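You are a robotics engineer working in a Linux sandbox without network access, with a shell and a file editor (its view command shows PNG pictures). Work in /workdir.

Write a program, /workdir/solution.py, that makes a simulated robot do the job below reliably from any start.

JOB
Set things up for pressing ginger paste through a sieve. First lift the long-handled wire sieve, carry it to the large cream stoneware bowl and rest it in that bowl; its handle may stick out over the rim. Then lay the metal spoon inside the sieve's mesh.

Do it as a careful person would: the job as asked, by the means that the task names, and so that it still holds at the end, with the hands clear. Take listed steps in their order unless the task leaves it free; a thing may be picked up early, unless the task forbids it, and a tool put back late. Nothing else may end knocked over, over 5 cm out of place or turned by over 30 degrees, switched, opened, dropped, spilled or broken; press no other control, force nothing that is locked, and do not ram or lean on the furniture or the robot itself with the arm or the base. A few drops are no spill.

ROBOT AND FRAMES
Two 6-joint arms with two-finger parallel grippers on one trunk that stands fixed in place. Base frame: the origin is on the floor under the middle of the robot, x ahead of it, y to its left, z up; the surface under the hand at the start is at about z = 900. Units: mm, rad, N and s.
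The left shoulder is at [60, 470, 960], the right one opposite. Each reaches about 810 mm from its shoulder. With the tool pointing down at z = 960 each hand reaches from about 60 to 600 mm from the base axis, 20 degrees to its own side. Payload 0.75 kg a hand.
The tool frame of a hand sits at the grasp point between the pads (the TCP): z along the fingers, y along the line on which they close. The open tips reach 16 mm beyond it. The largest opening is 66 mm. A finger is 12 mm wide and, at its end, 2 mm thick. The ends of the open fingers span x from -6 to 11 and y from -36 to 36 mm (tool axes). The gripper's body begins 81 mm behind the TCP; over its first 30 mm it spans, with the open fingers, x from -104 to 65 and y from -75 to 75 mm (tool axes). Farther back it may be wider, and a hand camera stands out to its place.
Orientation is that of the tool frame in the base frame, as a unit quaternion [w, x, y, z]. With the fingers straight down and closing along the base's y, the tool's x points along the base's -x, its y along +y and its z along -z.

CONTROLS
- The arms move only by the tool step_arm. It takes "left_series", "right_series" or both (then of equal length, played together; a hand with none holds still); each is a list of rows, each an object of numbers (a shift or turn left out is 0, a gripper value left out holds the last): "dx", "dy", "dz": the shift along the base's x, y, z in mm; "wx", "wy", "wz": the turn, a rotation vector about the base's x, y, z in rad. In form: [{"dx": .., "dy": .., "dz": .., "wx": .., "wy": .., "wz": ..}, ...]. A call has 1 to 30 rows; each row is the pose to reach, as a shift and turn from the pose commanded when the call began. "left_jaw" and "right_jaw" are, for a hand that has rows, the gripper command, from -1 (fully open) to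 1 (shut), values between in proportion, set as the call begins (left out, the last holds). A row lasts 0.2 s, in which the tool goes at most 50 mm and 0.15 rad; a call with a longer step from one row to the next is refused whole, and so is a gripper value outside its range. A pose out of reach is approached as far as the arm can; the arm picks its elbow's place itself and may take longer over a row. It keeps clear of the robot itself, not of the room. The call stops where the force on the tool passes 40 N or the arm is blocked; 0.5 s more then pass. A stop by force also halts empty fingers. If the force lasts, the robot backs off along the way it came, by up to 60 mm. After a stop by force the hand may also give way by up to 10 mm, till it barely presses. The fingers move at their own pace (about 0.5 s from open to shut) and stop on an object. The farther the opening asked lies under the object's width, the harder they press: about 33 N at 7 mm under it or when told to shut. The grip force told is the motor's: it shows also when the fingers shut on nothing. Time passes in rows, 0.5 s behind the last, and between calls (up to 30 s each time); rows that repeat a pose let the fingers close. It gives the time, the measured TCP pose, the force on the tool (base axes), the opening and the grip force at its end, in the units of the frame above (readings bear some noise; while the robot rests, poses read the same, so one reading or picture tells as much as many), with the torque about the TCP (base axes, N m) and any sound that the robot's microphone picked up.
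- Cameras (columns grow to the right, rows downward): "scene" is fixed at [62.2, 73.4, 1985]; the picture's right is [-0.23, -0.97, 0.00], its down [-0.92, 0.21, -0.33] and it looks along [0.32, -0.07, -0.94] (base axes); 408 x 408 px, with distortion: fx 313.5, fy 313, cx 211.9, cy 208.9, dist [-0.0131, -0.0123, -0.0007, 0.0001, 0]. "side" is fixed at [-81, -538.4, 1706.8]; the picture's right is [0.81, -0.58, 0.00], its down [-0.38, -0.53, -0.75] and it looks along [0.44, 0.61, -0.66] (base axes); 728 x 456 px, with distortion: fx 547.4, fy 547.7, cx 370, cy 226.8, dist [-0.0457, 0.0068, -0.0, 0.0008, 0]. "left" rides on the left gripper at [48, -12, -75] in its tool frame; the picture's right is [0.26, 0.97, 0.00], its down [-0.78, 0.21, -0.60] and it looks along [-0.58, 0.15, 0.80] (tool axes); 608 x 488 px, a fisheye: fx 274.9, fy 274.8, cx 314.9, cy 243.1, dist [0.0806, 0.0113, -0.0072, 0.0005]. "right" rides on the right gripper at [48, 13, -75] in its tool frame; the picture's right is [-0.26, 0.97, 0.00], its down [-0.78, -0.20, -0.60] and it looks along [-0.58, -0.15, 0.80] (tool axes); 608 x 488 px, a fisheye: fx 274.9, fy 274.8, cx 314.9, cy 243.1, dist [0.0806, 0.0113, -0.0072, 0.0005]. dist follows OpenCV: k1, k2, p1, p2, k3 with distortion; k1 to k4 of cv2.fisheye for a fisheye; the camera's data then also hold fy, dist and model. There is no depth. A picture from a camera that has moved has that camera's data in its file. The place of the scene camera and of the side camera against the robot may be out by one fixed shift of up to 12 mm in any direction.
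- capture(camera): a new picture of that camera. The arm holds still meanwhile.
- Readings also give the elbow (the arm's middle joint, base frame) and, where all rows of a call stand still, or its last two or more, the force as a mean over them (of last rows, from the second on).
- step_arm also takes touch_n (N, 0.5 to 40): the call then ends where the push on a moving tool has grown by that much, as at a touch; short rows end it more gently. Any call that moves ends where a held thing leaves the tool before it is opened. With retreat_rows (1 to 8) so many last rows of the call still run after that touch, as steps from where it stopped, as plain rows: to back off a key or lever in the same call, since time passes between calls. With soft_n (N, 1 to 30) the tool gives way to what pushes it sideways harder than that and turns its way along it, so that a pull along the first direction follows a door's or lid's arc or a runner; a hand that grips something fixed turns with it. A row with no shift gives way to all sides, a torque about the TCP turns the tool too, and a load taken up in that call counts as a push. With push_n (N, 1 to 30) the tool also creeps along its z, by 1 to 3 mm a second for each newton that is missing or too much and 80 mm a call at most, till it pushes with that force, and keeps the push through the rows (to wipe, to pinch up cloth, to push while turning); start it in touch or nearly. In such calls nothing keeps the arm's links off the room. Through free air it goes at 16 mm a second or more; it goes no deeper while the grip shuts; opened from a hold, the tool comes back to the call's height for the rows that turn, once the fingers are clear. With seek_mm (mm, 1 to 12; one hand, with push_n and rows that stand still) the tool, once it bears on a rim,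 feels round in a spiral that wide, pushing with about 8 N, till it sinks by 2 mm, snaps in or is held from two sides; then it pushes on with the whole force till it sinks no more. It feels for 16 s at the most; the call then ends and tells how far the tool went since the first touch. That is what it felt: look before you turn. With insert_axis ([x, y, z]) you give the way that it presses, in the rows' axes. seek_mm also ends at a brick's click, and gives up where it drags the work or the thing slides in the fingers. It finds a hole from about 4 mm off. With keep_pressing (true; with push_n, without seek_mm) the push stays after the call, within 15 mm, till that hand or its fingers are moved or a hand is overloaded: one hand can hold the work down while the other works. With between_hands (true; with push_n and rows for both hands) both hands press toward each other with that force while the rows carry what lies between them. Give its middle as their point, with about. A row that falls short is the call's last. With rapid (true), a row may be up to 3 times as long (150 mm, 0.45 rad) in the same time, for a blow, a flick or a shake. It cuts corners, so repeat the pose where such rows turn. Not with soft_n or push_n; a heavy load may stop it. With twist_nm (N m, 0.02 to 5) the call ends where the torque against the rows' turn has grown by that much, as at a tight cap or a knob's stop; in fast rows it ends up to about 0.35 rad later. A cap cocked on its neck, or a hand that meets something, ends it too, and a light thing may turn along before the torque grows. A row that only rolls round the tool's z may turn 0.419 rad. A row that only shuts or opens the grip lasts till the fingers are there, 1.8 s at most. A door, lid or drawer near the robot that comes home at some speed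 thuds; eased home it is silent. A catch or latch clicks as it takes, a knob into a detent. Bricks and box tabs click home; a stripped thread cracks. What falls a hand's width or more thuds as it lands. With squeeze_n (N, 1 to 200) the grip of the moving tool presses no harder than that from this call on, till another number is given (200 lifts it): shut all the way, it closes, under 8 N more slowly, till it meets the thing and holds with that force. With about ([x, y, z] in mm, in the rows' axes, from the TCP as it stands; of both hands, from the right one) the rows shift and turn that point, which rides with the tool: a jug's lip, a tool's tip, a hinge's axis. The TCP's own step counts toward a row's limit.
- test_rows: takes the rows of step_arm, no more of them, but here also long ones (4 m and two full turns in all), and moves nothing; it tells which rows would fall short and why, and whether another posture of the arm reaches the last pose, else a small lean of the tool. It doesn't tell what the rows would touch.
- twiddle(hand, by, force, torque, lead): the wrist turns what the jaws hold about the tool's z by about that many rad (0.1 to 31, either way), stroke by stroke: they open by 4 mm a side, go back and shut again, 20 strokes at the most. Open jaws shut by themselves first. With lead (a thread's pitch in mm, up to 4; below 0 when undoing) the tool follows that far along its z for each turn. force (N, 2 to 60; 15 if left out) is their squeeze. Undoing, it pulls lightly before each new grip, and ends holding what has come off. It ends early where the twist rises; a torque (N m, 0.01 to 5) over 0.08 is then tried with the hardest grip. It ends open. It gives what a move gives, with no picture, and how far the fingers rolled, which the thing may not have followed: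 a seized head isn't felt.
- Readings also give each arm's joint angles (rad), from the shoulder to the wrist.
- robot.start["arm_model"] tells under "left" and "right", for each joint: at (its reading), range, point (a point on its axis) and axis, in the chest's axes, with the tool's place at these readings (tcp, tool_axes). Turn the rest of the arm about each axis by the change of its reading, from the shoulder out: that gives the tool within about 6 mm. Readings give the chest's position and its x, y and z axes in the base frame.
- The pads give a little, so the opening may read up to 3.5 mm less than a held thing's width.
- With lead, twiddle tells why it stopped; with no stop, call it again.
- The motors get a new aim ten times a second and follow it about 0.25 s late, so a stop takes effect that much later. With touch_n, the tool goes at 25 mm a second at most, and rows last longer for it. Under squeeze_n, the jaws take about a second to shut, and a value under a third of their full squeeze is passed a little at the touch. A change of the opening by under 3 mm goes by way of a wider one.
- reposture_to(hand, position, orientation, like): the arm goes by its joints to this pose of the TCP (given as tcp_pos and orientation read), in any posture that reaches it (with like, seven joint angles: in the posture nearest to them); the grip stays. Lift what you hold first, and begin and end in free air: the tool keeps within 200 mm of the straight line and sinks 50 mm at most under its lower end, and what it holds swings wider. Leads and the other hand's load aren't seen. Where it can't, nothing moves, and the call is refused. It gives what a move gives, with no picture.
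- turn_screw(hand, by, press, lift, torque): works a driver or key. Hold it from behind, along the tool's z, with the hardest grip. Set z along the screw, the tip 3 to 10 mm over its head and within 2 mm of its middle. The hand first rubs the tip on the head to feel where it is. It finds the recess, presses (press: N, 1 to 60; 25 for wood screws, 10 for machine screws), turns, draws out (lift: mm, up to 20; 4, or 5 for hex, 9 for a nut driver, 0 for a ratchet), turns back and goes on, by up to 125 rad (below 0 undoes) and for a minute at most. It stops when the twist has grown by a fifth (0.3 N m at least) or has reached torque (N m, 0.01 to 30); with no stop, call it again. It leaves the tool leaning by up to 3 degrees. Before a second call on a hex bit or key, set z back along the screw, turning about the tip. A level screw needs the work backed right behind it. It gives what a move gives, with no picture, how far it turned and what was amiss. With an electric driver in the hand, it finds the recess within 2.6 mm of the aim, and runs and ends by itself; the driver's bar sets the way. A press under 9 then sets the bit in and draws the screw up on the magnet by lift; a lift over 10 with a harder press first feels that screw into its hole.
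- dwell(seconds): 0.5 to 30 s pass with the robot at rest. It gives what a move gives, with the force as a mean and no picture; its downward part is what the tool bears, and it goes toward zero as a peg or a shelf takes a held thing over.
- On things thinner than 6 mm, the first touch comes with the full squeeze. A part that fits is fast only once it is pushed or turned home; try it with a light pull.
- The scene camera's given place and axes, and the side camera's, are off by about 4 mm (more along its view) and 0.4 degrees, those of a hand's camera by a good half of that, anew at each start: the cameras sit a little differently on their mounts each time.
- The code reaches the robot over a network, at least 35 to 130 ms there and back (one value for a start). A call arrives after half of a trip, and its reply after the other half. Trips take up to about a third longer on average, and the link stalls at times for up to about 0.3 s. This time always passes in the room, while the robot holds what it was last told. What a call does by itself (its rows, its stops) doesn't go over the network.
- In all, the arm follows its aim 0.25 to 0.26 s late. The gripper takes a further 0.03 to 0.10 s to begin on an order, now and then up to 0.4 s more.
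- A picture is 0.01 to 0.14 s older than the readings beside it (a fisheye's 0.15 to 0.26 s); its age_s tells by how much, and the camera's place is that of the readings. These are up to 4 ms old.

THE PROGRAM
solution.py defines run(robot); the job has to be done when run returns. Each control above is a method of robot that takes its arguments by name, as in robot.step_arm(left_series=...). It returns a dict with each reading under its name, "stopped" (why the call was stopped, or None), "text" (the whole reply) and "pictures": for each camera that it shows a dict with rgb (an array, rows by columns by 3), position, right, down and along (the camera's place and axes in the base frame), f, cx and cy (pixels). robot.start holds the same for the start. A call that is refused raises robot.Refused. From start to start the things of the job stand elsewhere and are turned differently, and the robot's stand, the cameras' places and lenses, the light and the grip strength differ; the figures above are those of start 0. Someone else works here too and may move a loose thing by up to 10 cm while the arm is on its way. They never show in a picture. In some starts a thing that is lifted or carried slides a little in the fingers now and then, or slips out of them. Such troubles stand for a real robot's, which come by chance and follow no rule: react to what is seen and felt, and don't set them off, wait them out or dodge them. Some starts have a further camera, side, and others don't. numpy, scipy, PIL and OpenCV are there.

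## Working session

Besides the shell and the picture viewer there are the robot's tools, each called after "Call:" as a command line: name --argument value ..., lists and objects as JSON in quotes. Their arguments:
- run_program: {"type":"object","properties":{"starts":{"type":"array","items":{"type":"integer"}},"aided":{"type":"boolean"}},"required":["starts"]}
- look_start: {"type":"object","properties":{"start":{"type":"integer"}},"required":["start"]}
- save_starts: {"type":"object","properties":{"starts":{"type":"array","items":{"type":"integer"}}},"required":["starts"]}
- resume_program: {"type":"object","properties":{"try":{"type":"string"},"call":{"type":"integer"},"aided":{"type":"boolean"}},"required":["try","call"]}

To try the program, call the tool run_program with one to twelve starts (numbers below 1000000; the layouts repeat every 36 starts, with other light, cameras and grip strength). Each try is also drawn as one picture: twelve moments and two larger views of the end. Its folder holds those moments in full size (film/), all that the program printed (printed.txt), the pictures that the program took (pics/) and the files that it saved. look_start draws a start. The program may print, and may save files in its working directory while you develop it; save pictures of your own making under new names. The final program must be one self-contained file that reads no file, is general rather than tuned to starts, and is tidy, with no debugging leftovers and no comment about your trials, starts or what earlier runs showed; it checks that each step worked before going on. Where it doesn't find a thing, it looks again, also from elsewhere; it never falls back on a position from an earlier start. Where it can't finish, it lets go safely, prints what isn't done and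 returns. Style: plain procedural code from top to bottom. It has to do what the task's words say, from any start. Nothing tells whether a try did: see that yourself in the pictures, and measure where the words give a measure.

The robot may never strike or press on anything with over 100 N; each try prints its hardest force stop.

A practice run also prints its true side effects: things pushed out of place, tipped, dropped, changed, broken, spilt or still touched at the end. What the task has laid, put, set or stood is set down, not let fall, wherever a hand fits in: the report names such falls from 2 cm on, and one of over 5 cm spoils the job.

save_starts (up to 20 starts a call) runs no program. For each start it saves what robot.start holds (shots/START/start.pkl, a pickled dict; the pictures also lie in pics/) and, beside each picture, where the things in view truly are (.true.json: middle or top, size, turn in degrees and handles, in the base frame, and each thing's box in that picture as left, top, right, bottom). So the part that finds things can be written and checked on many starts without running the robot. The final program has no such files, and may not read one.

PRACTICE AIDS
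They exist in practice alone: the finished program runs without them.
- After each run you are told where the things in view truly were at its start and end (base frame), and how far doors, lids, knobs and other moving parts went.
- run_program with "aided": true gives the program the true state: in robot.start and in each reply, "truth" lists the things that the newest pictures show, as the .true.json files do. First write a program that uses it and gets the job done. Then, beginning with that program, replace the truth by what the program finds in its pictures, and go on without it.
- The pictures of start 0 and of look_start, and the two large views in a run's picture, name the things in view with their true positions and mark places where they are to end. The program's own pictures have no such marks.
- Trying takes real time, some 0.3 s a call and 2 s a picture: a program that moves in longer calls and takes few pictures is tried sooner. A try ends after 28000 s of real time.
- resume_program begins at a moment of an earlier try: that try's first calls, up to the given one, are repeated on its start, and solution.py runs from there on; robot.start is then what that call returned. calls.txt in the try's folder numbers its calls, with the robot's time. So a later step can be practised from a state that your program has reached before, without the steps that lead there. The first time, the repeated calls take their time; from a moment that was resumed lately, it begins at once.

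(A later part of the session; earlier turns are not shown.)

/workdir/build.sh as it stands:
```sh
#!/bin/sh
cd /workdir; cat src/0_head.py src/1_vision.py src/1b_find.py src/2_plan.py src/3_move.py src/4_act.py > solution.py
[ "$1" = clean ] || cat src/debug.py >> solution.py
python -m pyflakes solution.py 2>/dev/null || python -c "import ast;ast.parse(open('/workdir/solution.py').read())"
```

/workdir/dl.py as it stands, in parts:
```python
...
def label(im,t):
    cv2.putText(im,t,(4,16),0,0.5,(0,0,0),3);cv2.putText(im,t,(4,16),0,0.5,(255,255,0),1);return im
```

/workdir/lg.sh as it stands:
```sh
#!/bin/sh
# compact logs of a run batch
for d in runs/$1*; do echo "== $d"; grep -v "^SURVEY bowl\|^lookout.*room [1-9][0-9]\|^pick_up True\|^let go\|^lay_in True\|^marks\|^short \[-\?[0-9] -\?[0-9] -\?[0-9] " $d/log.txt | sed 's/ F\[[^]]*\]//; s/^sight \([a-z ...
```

```bash
cd /workdir; cat src/3_move.py; cat src/1b_find.py; cat src/debug.py
```

```text
# Moving

def hand_pose(job, hand):
    w, x, y, z = job["reading"][hand + "_orientation"]
    return posed(job["reading"][hand + "_tcp_pos"], Rot.from_quat([x, y, z, w]) * TOOL_DOWN)


def opening(job, hand):
    return job["reading"][hand + "_grip_width"]


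def play(job, hand, poses, **options):
    """One call that takes the hand through the poses; False if it was stopped."""
    start = hand_pose(job, hand)
    shifts = np.c_[poses[:, :3] - start[:3], (turns(poses) * turns(start).inv()).as_rotvec()]
    rows = [dict(zip(("dx", "dy", "dz", "wx", "wy", "wz"), row.tolist())) for row in shifts]
    try:
        job["reading"] = job["robot"].step_arm(**{hand + "_series": rows}, **options)
    except job["robot"].Refused:
        return False
    return not job["reading"]["stopped"]


def glide(job, hand, goal, step=30, **options):
    """Move to the goal at about step mm a row; a stop ends it, unless it came from friction in a stretched arm."""
    for _ in range(4):
        start = hand_pose(job, hand)
        trace = np.vstack([start, between(hand, start, goal, 20)])
        length = np.linalg.norm(np.diff(trace[:, :3], axis=0), axis=1).max()
        angle = (turns(trace[1:]) * turns(trace[:-1]).inv()).magnitude().max()
        count = int(20 * max(length, 300 * angle) / step) + 1
        poses = between(hand, start, goal, count)[:29]
        if play(job, hand, np.vstack([poses, poses[-1]]), **options):
            if count <= 29:
                return True
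        else:
            here = hand_pose(job, hand)
            if arm_joints(hand, here[None])[2][0] < EASY_STRETCH - 5 or np.linalg.norm(here[:3] - start[:3]) < 8:
                break
    return False


def settle(job, hand, goal, step=15, within=2.5):
    """Move to the goal and take up what the soft joints leave over."""
    for _ in range(3):
        if not glide(job, hand, goal, step):
            return False
        if np.linalg.norm(hand_pose(job, hand)[:3] - drawn_in(hand, goal[None])[0, :3]) < within:
            break
    return True


def set_jaws(job, hand, width, squeeze=200, rows=5):
    poses = np.tile(hand_pose(job, hand), (rows, 1))
    return play(job, hand, poses, squeeze_n=squeeze, **{hand + "_jaw": 1 - width / 33})


def travel(job, hand, goal, tree, load=None):
    """Go to the goal over whatever stands in the way; an empty hand doesn't set out where there is no room."""
    corners, room = route(hand, hand_pose(job, hand), goal, tree, load)
    if room < 0 and load is None:
        return False
    for corner in corners[:2]:
        if np.linalg.norm(corner[:3] - hand_pose(job, hand)[:3]) > 8 and not glide(job, hand, corner):
            return False
    return settle(job, hand, goal, 20)


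def bear_down(job, hand, **options):
    """Let the hand creep down for a moment, or keep it lightly on what it has met."""
    return play(job, hand, np.tile(hand_pose(job, hand), (7, 1)), push_n=3, insert_axis=[0, 0, -1], **options)


def sink(job, hand, lowest):
    """Let the hand creep down till it bears on something or has come to the lowest height."""
    while hand_pose(job, hand)[2] > lowest:
        top = hand_pose(job, hand)[2]
        if not bear_down(job, hand):
            return False
        if top - hand_pose(job, hand)[2] < 2:
            break
    return True


def touch_down(job, hand, goal, height, beyond=30):
    """Lower the hand from that height over the goal till it bears on something or is that far beyond the goal."""
    return settle(job, hand, raised(goal, height), 12) and sink(job, hand, goal[2] - beyond)


def lift(job, hand, mm):
    goal = drawn_in(hand, raised(hand_pose(job, hand), mm)[None], STRETCH if mm < 50 else EASY_STRETCH)[0]
    return settle(job, hand, goal, 12, within=12)


def park(job, hand):
    """Raise the empty hand and take it aside, out of the cameras' sight lines."""
    if np.linalg.norm(hand_pose(job, hand)[:3] - PARK[hand][:3]) > 40:
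        x, y, z, yaw, pitch, roll = hand_pose(job, hand)
        top = np.array([[x, y, max(z, 1180), yaw, min(pitch, 35), roll]])
        settle(job, hand, drawn_in(hand, top, EASY_STRETCH)[0], 15, within=20)
        glide(job, hand, PARK[hand], 40, **{hand + "_jaw": -1})


# What things look like

def drum(foot, top, height, base=0):
    """Model of an upright round thing: rims, sides and the colour inside."""
    low, high = ring(foot, z=base, count=16)[1:], ring(top, z=height, count=16)[1:]
    inside = np.linspace(low, high, 4)[:, ::2].reshape(-1, 3) * [0.7, 0.7, 1]
    sides = [line(ends, 40, 0.5) for ends in zip(low, high)]
    return np.vstack([line(ring(foot, z=base), 14), line(ring(top, z=height), 14), *sides, spots(inside, 0.7)])


def column(radius, top, x=0.0):
    """Points on the side and top of an upright cylinder."""
    side = [ring(radius, x=x, z=z, count=int(radius / 1.5)) for z in np.arange(top, 0, -12)]
    return np.vstack(side + [ring(r, x=x, z=top, count=int(r / 1.5) + 1) for r in np.arange(0, radius, 12)])


def box(x, y, z):
    return np.c_[[x, x, -x, -x, x], [-y, y, y, -y, -y], [z] * 5]


YELLOW = (20, 130, 80), (32, 255, 255)
CLUTTER = {  # colour range, model, solid shape, span of the turns to try
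    "reamer": (YELLOW, np.r_[line(ring(61, z=125), 10), spots(np.r_[ring(50, z=125, count=16), ring(25, z=120, count=8)], 1),
                             spots([(66, 0, 125)], 2), line([(70, 0, 115), (98, 0, 105)], 6)],
               np.r_[column(66, 132), column(25, 158), column(18, 122, 82)], 360),
    "jar": (YELLOW, drum(37, 35, 128), column(44, 132), 1),
    "bottle": (((88, 55, 30), (112, 255, 190)), drum(29, 29, 140), np.r_[column(40, 170), column(30, 205)], 1),
    "tub": (((0, 0, 130), (180, 70, 255)), drum(72, 89, 207), np.r_[column(94, 208), column(112, 208)[:75]], 1),
    "pan": (((0, 0, 0), (180, 255, 75)),
            np.r_[line(box(122, 65, 68), 14), spots(box(105, 48, 68), 2), spots(box(45, 48, 68), 2),
                  spots(np.r_[box(145, 45, 68), box(90, 88, 68), box(30, 88, 68)], -1.5)],
            grid(np.linspace(-122, 122, 21), np.linspace(-65, 65, 12), [40, 68]), 180),
}
BOWL_RIM = line(ring(127), 10)
SIEVE_RIM = line(ring(88, z=-1), 8)
SIEVE_MESH = spots(np.r_[ring(68, z=-25, count=13)[1:], ring(42, z=-55, count=9)[1:]], 1)
SIEVE_WIRE = np.r_[SIEVE_RIM, line(mirrored([(86, 20, 0), (120, 9.3, 0), (226, 12.2, 0), (234, 9, 0), (238, 0, 0)]), 4.5),
                   line(mirrored([(-88, 16, 0), (-100, 16, 0), (-106, 10, 0), (-106, 0, 0)]), 8)]
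SIEVE = np.r_[SIEVE_WIRE, SIEVE_MESH]
SPOON_GLINTS = spots(np.r_[ring(20, 11, 63, 6, 9)[1:], [(56, 0, 2), (70, 0, 2)]], 1)
SPOON_HEAD = np.r_[line(ring(31, 19.5, 63, 13), 7), SPOON_GLINTS]
SPOON_STEM = line(mirrored([(33, 2.8, 14), (22, 2.5, 16), (-8, 3.3, 11.5), (-38, 5, 5.5), (-60, 6, 2), (-86, 6, 1.5),
                            (-94, 0, 2)]), 6)
SPOON_CLEAR = spots(np.r_[np.delete(ring(44, 32, 63, 0, 14)[1:], [5, 6, 7], 0), grid(np.arange(-90, 21, 18), [-17, 17], [0]),
                          grid([-108, -116, -124, -132], [0], [0])], -1.5)
SPOON = np.r_[SPOON_HEAD, SPOON_STEM, SPOON_CLEAR]


def bowl_outline(eye):
    """Model of the bowl seen from nearby: all round, the rim or the collar's lower edge, whichever stands out."""
    edges = np.array([line(ring(r, z=z), r / 13) for r, z in ((128, -2), (126, -26))])
    sight_lines = (edges[..., :2] - eye[:2]) / (eye[2] - edges[..., 2:3])
    return edges[(sight_lines * edges[0, :, :2]).sum(-1).argmax(0), np.arange(edges.shape[1])]


def spoon_outline(eye):
    """Model of the spoon seen from nearby, where the belly of its head shows under the rim."""
    belly = np.vstack([ring(31 * size, 19.5 * size, 63, 13 * size ** 2, 36) for size in np.arange(1, 0, -0.1)])
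    sight_lines = (belly[:, :2] - eye[:2]) / (eye[2] - belly[:, 2:])
    edge = belly[cv2.convexHull(sight_lines.astype(np.float32), returnPoints=False)[:, 0]]
    return np.r_[line(np.r_[edge, edge[:1]], 6), SPOON_GLINTS, SPOON_STEM, SPOON_CLEAR]


# Finding things in the whole room

def everywhere(step, z, yaws=(0,), ground=None):
    """Poses all over the counter, or only round the given places on it and not in front of them."""
    poses = grid(np.arange(200, 900, step), np.arange(-700, 600, step), [COUNTER + z], yaws, [0], [0])
    if ground is None:
        return poses
    return poses[(apart(poses[:, None], ground).min(1) < 390) & (poses[:, 0] > ground[:, 0].min() - 70)]


def best_fit(views, model, starts, spread):
    return max((refine(views, model, start, spread, (2, 1)) for start in starts), key=lambda fit: fit[1])


def find_bowl(views):
    return best_fit(views, BOWL_RIM, peaks(views, BOWL_RIM[::2], everywhere(6, 125), 3, 3), [4, 4, 0, 0, 0, 0])


def find_sieve(views):
    yaws, shifts = np.arange(-180, 180, 2.5), [-6, 0, 6]
    near = np.r_[grid(shifts, shifts, [-2], yaws, [-6.3], [0]), grid(shifts, shifts, [5], yaws, [-21], [0])]
    rims = peaks(views, np.r_[SIEVE_RIM, SIEVE_MESH][::2], everywhere(6, 82), 3, 4)
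    starts = [peaks(views, SIEVE_WIRE[::2], rim + near, 3, 1)[0] for rim in rims]
    return best_fit(views, SIEVE, starts, [4, 4, 0, 2, 0, 0])


def find_sieve_in_bowl(views, bowl):
    shifts = np.arange(-24, 25, 6)
    near = grid(shifts, shifts, [-30], np.arange(-180, 180, 2.5), [15.5], [0])
    starts = peaks(views, SIEVE_WIRE[::2], bowl * [1, 1, 1, 0, 0, 0] + near, 3, 2)
    return best_fit(views, SIEVE, starts, [4, 4, 0, 2, 0, 0])


def find_spoon(views, ground):
    """Head and stem must both be there, as a long edge passes for a stem and any clutter for a head."""
    views = [thin_only(view) for view in views]
    blob = np.r_[spots(np.r_[ring(14, z=8, count=8)[1:], [(0, 0, 5)]], 1), spots(ring(42, count=12)[1:], -0.6)]
    near = chain(grid(*[np.arange(-12, 13, 4)] * 2, [0], np.arange(-180, 180, 4), [0], [0]), [-63, 0, 0, 0, 0, 0])
    heads = peaks(views, blob, everywhere(5, 0, ground=ground), 3, 20)
    starts = [peaks(views, SPOON[::2], head + near, 3, 1)[0] for head in heads]
    starts = np.array(starts)[np.argsort(-spoon_likeness(views, np.array(starts)))[:4]]
    fits = np.array([refine(views, SPOON, start, [4, 4, 0, 3, 0, 0], (2, 1))[0] for start in starts])
    value = spoon_likeness(views, fits)
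    return fits[value.argmax()], value.max()


def spoon_likeness(views, poses):
    clear = SPOON_CLEAR * [1, 1, 1, 1, 1, 1, 1, 0.5]
    head, stem = (scores(views, np.r_[part, clear], poses, 1.5) for part in (SPOON_HEAD, SPOON_STEM))
    return np.sqrt(head * stem)


def spoon_across(sieve, side, slope, skew):
    """Poses of the spoon with its head in the mesh and its stem on the rim, at that side of the sieve."""
    zero = 0 * side
    on_rim = np.c_[86 * np.cos(np.radians(side)), 86 * np.sin(np.radians(side)), zero, side + 180 + skew, -slope, zero]
    return chain(sieve, chain(on_rim, np.c_[96 - 1.75 * slope, zero, zero, zero, zero, zero]))


def find_spoon_in_sieve(view, sieve):
    """Only what shows within the rim counts; an empty mesh has no long straight edges."""
    outside = np.ones(view["field"].shape, np.float32)
    blot(view, outside, placed(sieve, ring(76)))
    views = [dict(view, field=view["field"] * (1 - outside))]
    poses = spoon_across(sieve, *grid(np.arange(-180, 180, 2), np.arange(6, 43, 6), np.arange(-20, 21, 5)).T)
    model = SPOON_STEM[SPOON_STEM[:, 0] > -45]
    return max((refine(views, model, start, [1, 1, 1, 1, 1, 0], (2, 1), (start, [6, 6, 6, 6, 6, 1]))
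                for start in peaks(views, model, poses, 2, 3)), key=lambda fit: fit[1])


def find_clutter(views, name, ground):
    colour, model, _, span = CLUTTER[name]
    views = [tinted(view, *colour) for view in views]
    starts = peaks(views, model[::2], everywhere(10, 0, np.arange(0, span % 360 + 1, 15), ground), 5, 3)
    near = grid([-6, 0, 6], [-6, 0, 6], [0], np.arange(0, span, 7.5), [0], [0])
    starts = [peaks(views, model, start + near, 3, 1)[0] for start in starts]
    return best_fit(views, model, starts, [4, 4, 0, span > 1, 0, 0])


def find_near(view, model, guesses, swing, leeway):
    """Pose and score of a thing in a hand's picture: about where it was guessed, or else a little way off."""
    fits = []
    for guess in guesses:
        for reach, step in ((24, 4), (108, 6)):
            shifts = np.arange(-reach, reach + 1, step)
            near = grid(shifts, shifts, [0], np.arange(-swing, swing + 1, 4), [0], [0])
            for start in peaks([view], model[::3], guess + near[apart(near, [0, 0]) <= reach], 4, 2):
                trust = start, [25, 25, leeway, 3 + swing, 3.5, 3.5]
                pose, score = refine([view], model, start, [4, 4, 4, 2, 2, 2], (3, 2, 1), trust)
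                fits.append((pose, score * (1 if apart(pose, guess) < 30 else 0.8)))
    return max(fits, key=lambda fit: fit[1])


np.set_printoptions(suppress=True, precision=0, linewidth=200)
import io, time as _time
TR = {}
CAMS = ('scene', 'side')
LOG = []
def log(*a):
    b = io.StringIO(); print(*a, file=b); LOG.append(' '.join(b.getvalue().split()).replace('[ ', '[').replace('. ', ' ').replace('.]', ']'))
    open('log.txt', 'w').write('\n'.join(LOG) + '\n')
def truth(n):
    k = {'bowl': 'stoneware mixing bowl'}.get(n, n); t = TR.get(k)
    if t is None: return np.zeros(6) * np.nan
    if n == 'bowl': return np.r_[t['centre'][:2], 1025, 0, 0, 0]
    m = np.array(t['centre']); v = np.array(t['handles'][0]) - m
    if n == 'sieve':
        from scipy.optimize import least_squares
        def res(a):
            R = turns(np.r_[0, 0, 0, a]); tilt = np.degrees(np.arccos(R.apply([0, 0, 1])[2]))
            return np.r_[R.apply([108, 0, 15]) - v, tilt - t['tilt'], wrap(a[0] - t['yaw']), 0.02 * a[2]]
        a = min((least_squares(res, [t['yaw'], 1, r0]) for r0 in (-10, 10)), key=lambda s: s.cost).x
        return chain(chain(np.r_[m + v, a], [0, 0, 0, 0, -6.3, 0]), [-172, 0, 0, 0, 0, 0])
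    return np.r_[m - [0, 0, 9], t['yaw'], np.degrees(np.arctan2(-v[2], np.hypot(v[0], v[1]))) - 2, t['tilt']]
def hook(name, after):
    f = globals()[name]
    def g(*a, **k):
        r = f(*a, **k); after(r, *a, **k); return r
    globals()[name] = g
def state(job, h):
    r = job['reading']; return 't%.0f %s %s w%.1f g%.0f F%s' % (r['t'], h[0], hand_pose(job, h), r[h + '_grip_width'], r[h + '_grasp_force'], np.array(r[h + '_force']))
def on_play(r, job, h, poses, **k):
    if not r: log('  STOP', state(job, h), 'goal', poses[-1], str(job['reading']['stopped'])[16:75])
    for l in job['reading']['text'].split('\n'):
        if 'sound' in l or 'heard' in l: log('  SOUND', l)
hook('play', on_play)
def on_settle(r, job, h, goal, *a, **k):
    e = hand_pose(job, h) - goal
    if np.linalg.norm(e[:3]) > 5: log('  short', wrap(e), 'of', goal)
hook('settle', on_settle)
hook('touch_down', lambda r, job, h, goal, *a: log('  touch', r, state(job, h), 'dz %.0f' % (hand_pose(job, h) - goal)[2]))
hook('sink', lambda r, job, h, z: job.get('via') is not None and abs(job['via'][4]) + abs(job['via'][5]) > 8 and log('  sunk', r, state(job, h)))
hook('bear_down', lambda r, job, h, **k: k.get(h + '_jaw') == 1 and log('  shut', state(job, h)))
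hook('lookout', lambda r, h, g, m, t, l=None: log('  lookout', r, 'room %.0f' % headroom(h, r[None], t, None)[0]))
_travel = travel
def travel(job, h, goal, tree, load=None):
    r = route(h, hand_pose(job, h), goal, tree, load)
    if r[1] < 8: log('  route room %.0f top %.0f' % (r[1], r[0][0][2]))
    return _travel(job, h, goal, tree, load)
hook('plan_move', lambda r, job, n: flush() or log('PLAN', n, 'cost %.1f' % r[0], r[1], r[2], 'via', r[3]))
hook('plan_rest', lambda r, job, n, h, g: log(' rest cost %.1f' % r[0], r[1], 'hand', chain(r[1], g)))
LAST = {}
hook('find_near', lambda r, *a: LAST.update(near=r, view=a[0], model=a[1]))
def on_sight(r, job, h, n, *a, **k):
    p, s = LAST['near']
    if n == 'sieve' and r is not None and not in_bowl(job): p = np.r_[r[:4], p[4:]]
    log('  sight', n, '%.2f' % s, p, 'err', wrap(p - truth(n)), 'pic', LAST['pic'])
    np.savez('fit%d.npz' % LAST['pic'], pose=p, model=LAST['model'], cam=h, truth=truth(n), name=n, guess=job[n], bowl=job['bowl'], width=job['reading'][h + '_grip_width'], hand=hand_pose(job, h))
hook('sight', on_sight)
for _n, _k in (('find_bowl', 'bowl'), ('find_sieve', 'sieve'), ('find_sieve_in_bowl', 'sieve'), ('find_spoon', 'spoon')):
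    hook(_n, lambda r, *a, n=_n, k=_k: LAST.setdefault('s', []).append('%s %.2f %s' % (n[5:], r[1], wrap(r[0] - truth(k))[[0, 1, 3, 4]] if r[1] > .2 else '')))
hook('find_spoon_in_sieve', lambda r, *a: log('  in mesh %.2f' % r[1], 'sieve %.2f' % LAST['near'][1], 'pic', LAST['pic']))
hook('find_clutter', lambda r, v, n, *a: LAST.setdefault('s', []).append('%s %.1f%s' % (n[:3], r[1], r[0][:2])))
def flush(*a, **k):
    if LAST.get('s'): log('SURVEY', ' | '.join(LAST.pop('s')))
hook('survey', flush)
hook('follow_bowl', lambda r, job, n: log('  follow', r, ' | '.join(LAST.pop('s', [])), 'held', wrap(chain(invert(truth(n)), hand_pose(job, LAST['h']))), 'pic', LAST['pic']))
hook('inspect_goal', lambda r, job, h, n, g: (LAST.update(h=h), log('  marks', ' | '.join(LAST.pop('s', [])))))
hook('seek', lambda r, job, f, v, least: least < 0.3 and flush())
def peek(job, h, what):
    job['robot'].capture(camera=h); log('  ' + what, 'in hand', wrap(chain(invert(truth('sieve')), hand_pose(job, h))), 'sieve', truth('sieve')[2:], state(job, h))
hook('set_jaws', lambda r, job, h, w, **k: w == 0 and 'squeeze' not in k and job['reading'][h + '_grip_width'] > 12 and peek(job, h, 'sq%d' % k.get('squeeze', 200)))
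hook('set_jaws', lambda r, job, h, w, **k: k.get('squeeze') == 12 and log('  light', state(job, h)))
hook('drag_spoon', lambda r, job, h, g: (job['robot'].capture(camera=h), log('  dragged', state(job, h), 'spoon', truth('spoon'))))
hook('let_go', lambda r, job, h: log('  let go', state(job, h)))
hook('lay_in', lambda r, job, h, n, g: log('  lay_in', r, state(job, h)))
hook('pick_up', lambda r, job, h, n, *a: log('  pick_up', r, state(job, h)))
class Spy:
    def __init__(s, r): s.r, s.start, s.Refused, s.n = r, dict(r.start, pictures=dict.fromkeys(CAMS)), r.Refused, 0
    def capture(s, **k):
        r = s.r.capture(**k); s.n += 1; LAST['pic'] = s.n
        for t in r.get('truth', []): TR[t['name']] = t
        return r
    def step_arm(s, **k): s.n += 1; return s.r.step_arm(**k)
_run = run
def run(robot):
    try: _run(Spy(robot))
    finally: log('END sieve', truth('sieve'), 'spoon', truth('spoon'), 'bowl', truth('bowl')[:2])
```

```bash
cd /workdir; cat src/1_vision.py; ./build.sh clean; cmp solution.py v/sol_clean_040.py && echo same
```

```text
# Seeing

def line(corners, step, weight=1.0):
    """Model rows (point, direction, edge weight, texture weight) along a polyline."""
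    corners = np.asarray(corners, float)
    along = np.r_[0, np.cumsum(np.linalg.norm(np.diff(corners, axis=0), axis=1))]
    count = max(2, round(along[-1] / step))
    at = (np.arange(count) + 0.5) * along[-1] / count
    here, ahead = (np.stack([np.interp(s, along, c) for c in corners.T], 1) for s in (at, at + 0.5))
    return np.c_[here, 2 * (ahead - here), np.full(count, weight), np.zeros(count)]


def spots(points, weight):
    """Model rows for places that look busy (positive weight) or calm (negative weight)."""
    return np.c_[np.asarray(points, float), np.tile([1, 0, 0, 0, weight], (len(points), 1))]


def mirrored(half):
    half = np.array(half, float)
    return np.r_[half, half[-2::-1] * [1, -1, 1]]


def shifted(model, pose):
    return np.c_[placed(pose, model), turns(pose).apply(model[:, 3:6]), model[:, 6:]]


def project(cam, points):
    """Pixel columns and rows of points in the base frame."""
    axes = np.array([cam["right"], cam["down"], cam["along"]], np.float32)
    local = (np.asarray(points, np.float32) - np.asarray(cam["position"], np.float32)) @ axes.T
    x, y, z = local[..., 0], local[..., 1], local[..., 2]
    k = [float(v) for v in cam["dist"]]
    if cam["model"] == "fisheye":
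        r = np.hypot(x, y) + 1e-6
        t = np.minimum(np.arctan2(r, z), 1.7)
        s = t * t
        gain = t * (1 + s * (k[0] + s * (k[1] + s * (k[2] + s * k[3])))) / r
    else:
        z = np.maximum(z, 1.0)
        s = np.minimum((x * x + y * y) / (z * z), 1.5)
        gain = (1 + s * (k[0] + s * k[1])) / z
    return cam["f"] * x * gain + cam["cx"], cam["fy"] * y * gain + cam["cy"]


def past_fingers(cam, pose, width):
    """Mask of the part of a hand camera's picture that shows the room."""
    rows, columns = np.indices(cam["rgb"].shape[:2]) - np.array([cam["cy"], cam["cx"]])[:, None, None]
    mask = ((np.hypot(columns, rows) < 1.2 * cam["f"]) & (rows < 0.55 * cam["f"])).astype(np.uint8)
    for side in (-1, 1):
        finger = np.r_[grid([-7, 7], [0, 3], [-17]), grid([-15, 10], [0, 24], [20]), grid([-30, 20], [0, 60], [60])]
        blot(cam, mask, placed(pose, (finger + [0, width / 2, 0]) * [1, side, 1]))
    return cv2.erode(mask, np.ones((11, 11)))


def blot(cam, image, points):
    """Blank the outline of the points in an image of that camera."""
    cv2.fillConvexPoly(image, cv2.convexHull(np.stack(project(cam, points), 1).astype(np.int32)), (0, 0, 0, 0))


def feature_field(rgb, mask):
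    """Per pixel: two channels for the direction of a crisp edge, one for how busy it is, one for the mask."""
    rgb = cv2.GaussianBlur(rgb.astype(np.float32), (0, 0), 0.7)
    rgb = rgb - cv2.GaussianBlur(rgb, (0, 0), 2.5)
    gx = cv2.Sobel(rgb, cv2.CV_32F, 1, 0, scale=1 / 8)
    gy = cv2.Sobel(rgb, cv2.CV_32F, 0, 1, scale=1 / 8)
    xx, yy, xy = (gx * gx).mean(2), (gy * gy).mean(2), (gx * gy).mean(2)
    total = xx + yy + max(4.0, 9 * np.percentile((xx + yy)[mask > 0], 40))
    return (np.dstack([yy - xx, -2 * xy, xx + yy, total]) * (mask / total)[..., None]).astype(np.float32)


def tinted(view, low, high):
    """The view with a colour range (hue, saturation, value) in place of busyness."""
    field = view["field"].copy()
    inside = cv2.inRange(cv2.cvtColor(view["rgb"], cv2.COLOR_RGB2HSV), low, high) > 0
    field[..., 2] = np.where(inside, 1, -0.5) * field[..., 3]
    return dict(view, field=field)


def thin_only(view):
    """The view with the borders between large light and dark areas turned into shapeless clutter."""
    pixels = view["f"] / np.linalg.norm(view["position"] - [500, 0, COUNTER])
    shade = np.log(cv2.medianBlur(view["rgb"], 2 * int(20 * pixels) + 1).mean(2) + 10)
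    steep = pixels * np.hypot(*np.gradient(cv2.GaussianBlur(shade, (0, 0), 9 * pixels))) > 0.014
    return dict(view, field=np.where(steep[..., None], view["field"][..., 3:] * np.float32([0, 0, 1, 1]), view["field"]))


def without(views, points):
    views = [dict(view, field=view["field"].copy()) for view in views]
    for view in views:
        blot(view, view["field"], points)
    return views


def scores(views, model, poses, blur):
    """How well the model matches at each pose, summed over the views; blur is in mm."""
    total = np.zeros(len(poses))
    for view in views:
        sigma = blur * view["f"] / np.linalg.norm(view["position"] - placed(poses[len(poses) // 2], model).mean(0))
        field = cv2.GaussianBlur(view["field"], (0, 0), max(0.6, sigma))
        for part in np.array_split(np.arange(len(poses)), 1 + len(poses) * len(model) // 200000):
            turn = turns(poses[part]).as_matrix().astype(np.float32).transpose(0, 2, 1)
            points = model[:, :3].astype(np.float32) @ turn + poses[part, None, :3].astype(np.float32)
            u, v = project(view, points)
            du, dv = project(view, points + model[:, 3:6].astype(np.float32) @ turn)
            du, dv = du - u, dv - v
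            seen = cv2.remap(field, u, v, cv2.INTER_LINEAR)
            along = (seen[..., 0] * (du * du - dv * dv) + seen[..., 1] * 2 * du * dv) / (du * du + dv * dv + 1e-9)
            total[part] += view["weight"] * np.maximum(along @ model[:, 6] + seen[..., 2] @ model[:, 7], 0)
    return total / np.maximum(model[:, 6:], 0).sum()


def refine(views, model, pose, spread, blurs, trust=None):
    """The best matching pose near the given one, and its score; trust is a pose and its likely errors."""
    mean, spread = np.array(pose, float), np.array(spread, float)
    cov = np.diag(spread ** 2)
    for blur in blurs:
        cov = cov + np.diag((0.08 * blur * spread) ** 2)
        for _ in range(6):
            poses = RNG.multivariate_normal(mean, cov, 250)
            value = scores(views, model, poses, blur)
            if trust is not None:
                value = value / max(value.max(), 0.01) - 0.01 * (((poses - trust[0]) / trust[1]) ** 2).sum(1)
            best = poses[np.argsort(-value)[:25]]
            cov = 0.3 * cov + 0.7 * (best - mean).T @ (best - mean) / len(best)
            mean = best.mean(0)
    return mean, scores(views, model, mean[None], blurs[-1])[0]


def peaks(views, model, poses, blur, count):
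    """The best matching poses, some way apart."""
    found = []
    for pose in poses[np.argsort(-scores(views, model, poses, blur))[:3000]]:
        if len(found) < count and all(apart(pose, other) > 25 for other in found):
            found.append(pose)
    return found


def aligned(view, model):
    """The view of a hand's camera, turned so that it agrees with a model of known things in the base frame."""
    model = shifted(model, np.r_[-view["position"], 0, 0, 0])
    angles = np.arange(-7.5, 8, 1.5)
    start = peaks([view], model[::2], grid(*view["position"][:, None], angles, angles, angles), 4, 1)[0]
    back = turns(refine([view], model, start, [0, 0, 0, 1, 1, 1], (3, 2))[0]).inv()
    return dict(view, **{axis: back.apply(view[axis]) for axis in ("right", "down", "along")})
same
```

```bash
cd /workdir; ls runs/040_start1018 | head; ls runs/040_start1018/pics | grep png | tr '\n' ' '; echo; cat runs/040_start1018/printed.txt; ./lg.sh 041_start1018 | cut -c1-220; cat dl.py
```

```text
calls.txt
film
film.png
pics
printed.txt
solution.py
000_left.png 000_right.png 000_scene.png 000_side.png 006_scene.png 007_side.png 008_right.png 009_left.png 016_scene.png 017_side.png 018_right.png 022_right.png 030_right.png 047_scene.png 048_side.png 067_scene.png 068_side.png 069_right.png 070_left.png 077_scene.png 078_side.png 079_left.png 084_left.png 091_left.png 098_left.png 103_scene.png 104_side.png 105_right.png 106_left.png 114_scene.png 115_side.png 116_left.png 120_left.png 128_left.png 133_scene.png 134_side.png 135_right.png 136_left.png 142_right.png 148_right.png 151_right.png 179_scene.png 180_side.png 181_right.png 182_left.png 189_right.png 193_right.png 221_scene.png 222_side.png 223_right.png 224_left.png 225_scene.png 226_side.png 227_right.png 228_left.png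 229_scene.png 230_side.png 231_right.png 232_left.png 233_scene.png 234_side.png 235_right.png 236_left.png 244_scene.png 245_side.png 246_left.png 251_left.png 258_left.png 280_scene.png 281_side.png 282_right.png 283_left.png 287_left.png 296_right.png 300_right.png 324_scene.png 325_side.png 326_right.png 327_left.png 330_left.png 339_right.png 343_right.png 367_scene.png 368_side.png 369_right.png 370_left.png 373_left.png 383_right.png 386_scene.png 387_side.png 388_right.png 389_left.png 390_scene.png 391_side.png 392_right.png 393_left.png 396_left.png 406_scene.png 407_side.png 408_left.png 412_left.png 415_scene.png 416_side.png 417_right.png 418_left.png 421_left.png 426_scene.png 427_side.png 428_right.png 429_left.png 433_left.png 437_right.png 445_right.png 451_right.png 
Not done: the spoon is not in the sieve; it did not work out in sixteen goes
== runs/041_start1018
SURVEY spoon 0.30 [15 -66 2 -0]
PLAN sieve cost 1.8 right [116 0 -7 180 25 0] via None
rest cost 5.8 [387 159 998 -135 19 0] hand [308 80 1029 45 26 0]
  see bowl 0.69 err [2 -9 -6 2 -1 -3] pic 15
  see sieve 0.50 err [-8 -2 0 2 0 -3] pic 18
  see sieve 0.47 err [-6 11 0 2 -2 -1] pic 24
  see sieve 0.43 err [-7 7 0 3 -1 -1] pic 27
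light t51 r [347 -174 957 92 31 1] w22.0 g12
sq200 in hand [107 1 -13 179 42 6] sieve [998 -90 11 4] t55 r [349 -174 1006 92 31 1] w21.2 g30
rest cost 5.4 [392 153 998 -140 19 0] hand [306 81 1029 40 26 -0]
route room 5 top 1184
short [-11 -30 -1 -4 10 7] of [306 81 1164 40 26 -0]
follow True 0.59 | 0.55 held [106 4 -29 176 34 9] pic 40
rest cost 6.0 [404 156 998 -135 19 0] hand [325 77 1029 45 26 0]
short [-14 -30 1 -3 10 5] of [325 77 1164 45 26 0]
follow False 0.61 | 0.57 held [107 5 -29 178 34 6] pic 46
touch True t81 r [327 80 1030 45 28 0] w19.4 g11 dz 0
SURVEY spoon 0.29 [-10 -19 -177 -0]
PLAN spoon cost 3.9 left [-12 0 16 10 40 14] via None
rest cost 0.6 [366 125 983 44 -36 0] hand [366 125 1003 44 5 -0]
  see sieve 0.37 err [6 8 2 2 -3 -7] pic 69
  see spoon 0.25 err [3 -3 -0 -176 -6 -3] pic 73
  see spoon 0.23 err [3 -1 -7 -173 -9 -4] pic 79
touch True t140 l [510 -61 917 -57 42 14] w41.8 g0 dz 1
shut t145 l [509 -62 914 -57 42 14] w5.5 g31
rest cost 0.6 [378 143 983 46 -36 0] hand [378 143 1003 46 4 -0]
follow False 0.51 | 0.49 held [8 12 13 153 38 48] pic 95
touch True t168 l [378 143 999 47 5 0] w4.6 g27 dz -3
short [6 -7 -13 -0 0 2] of [362 158 1180 48 3 -12]
in mesh 0.40 sieve 0.31 pic 113
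END sieve [394 159 996 -135 16 5] spoon [370 147 977 -148 41 43] bowl [398 168]
import sys,time,re,json,glob,os
exec(''.join(open(f'/workdir/src/{n}.py').read() for n in('0_head','1_vision','1b_find','2_plan')))
from lib0 import load,tile,save,loadpic
cv2.setNumThreads(1)
np.set_printoptions(suppress=True,precision=1,linewidth=190)
MOUNT={'right':([48,13,-75],[-0.26,0.97,0],[-0.58,-0.15,0.80]),'left':([48,-12,-75],[0.26,0.97,0],[-0.58,0.15,0.80])}
def cam_hand(c,hand):
    p,r,a=[np.array(v,float) for v in MOUNT[hand]]
    R=Rot.align_vectors([c['right'],c['along']],[r,a])[0]
    return posed(c['position']-R.apply(p),R*TOOL_DOWN)
def prep(c,hand=None,width=40,weight=1):
    if hand: c['mask']=past_fingers(c,cam_hand(c,hand),width)
    else: c['mask']=np.ones(c['rgb'].shape[:2],np.uint8)
    c['mask'][[0,-1]]=0;c['mask'][:,[0,-1]]=0;c['weight']=weight
    c['field']=feature_field(c['rgb'],c['mask']);return c
def draw(c,items,sc=1,mask=True):
    im=c['rgb'].copy()
    if mask and 'mask' in c: im[(cv2.dilate(c['mask'],np.ones((3,3)))-c['mask'])>0]=(0,160,255)
    im=cv2.resize(im,None,fx=sc,fy=sc,interpolation=cv2.INTER_CUBIC if sc>1 else cv2.INTER_AREA).copy()
    for model,pose in items:
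        if pose is None: continue
        u,v=project(c,placed(pose,model))
        for a,b,w in zip(u,v,model[:,6]+model[:,7] if model.shape[1]>6 else np.ones(len(u))): cv2.circle(im,(int((a+.5)*sc),int((b+.5)*sc)),1,(0,255,0) if w>0 else (255,0,0),-1)
    return im
def label(im,t):
    cv2.putText(im,t,(4,16),0,0.5,(0,0,0),3);cv2.putText(im,t,(4,16),0,0.5,(255,255,0),1);return im
```

```bash
cd /workdir; cat > t_a.py <<'E'
from dl import *
R='runs/040_start1018/pics/'
import lib0, inspect
print(inspect.getsource(lib0.loadpic)); print(inspect.getsource(lib0.tile)); print(inspect.getsource(lib0.save))
ims=[]
for n in (68,104,134,180,222,234,281,325,368,427):
    im=cv2.imread(R+'%03d_side.png'%n)[:,:,::-1]
    im=np.ascontiguousarray(im[60:400,150:620]); ims.append(label(im,str(n)))
rows=[np.hstack(ims[i:i+4]+[np.zeros_like(ims[0])]*(4-len(ims[i:i+4]))) for i in range(0,10,4)]
cv2.imwrite('v/a.png',np.vstack(rows)[:,:,::-1])
E
OMP_NUM_THREADS=1 python t_a.py
```

```text
def loadpic(path):
    c=json.load(open(path[:-4]+'.json'))
    for k in ('position','right','down','along','dist'): c[k]=np.array(c[k],float)
    c['rgb']=cv2.imread(path)[:,:,::-1].copy()
    return c

def tile(ims,n):
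    h=max(i.shape[0] for i in ims);w=max(i.shape[1] for i in ims)
    ims=[cv2.copyMakeBorder(i if i.ndim==3 else cv2.cvtColor(i,cv2.COLOR_GRAY2BGR),0,h-i.shape[0],0,w-i.shape[1],cv2.BORDER_CONSTANT) for i in ims]
    while len(ims)%n: ims.append(np.zeros_like(ims[0]))
    return np.vstack([np.hstack(ims[i:i+n]) for i in range(0,len(ims),n)])

def save(name,im): cv2.imwrite('v/'+name+'.png',im[:,:,::-1] if im.ndim==3 else im)
```

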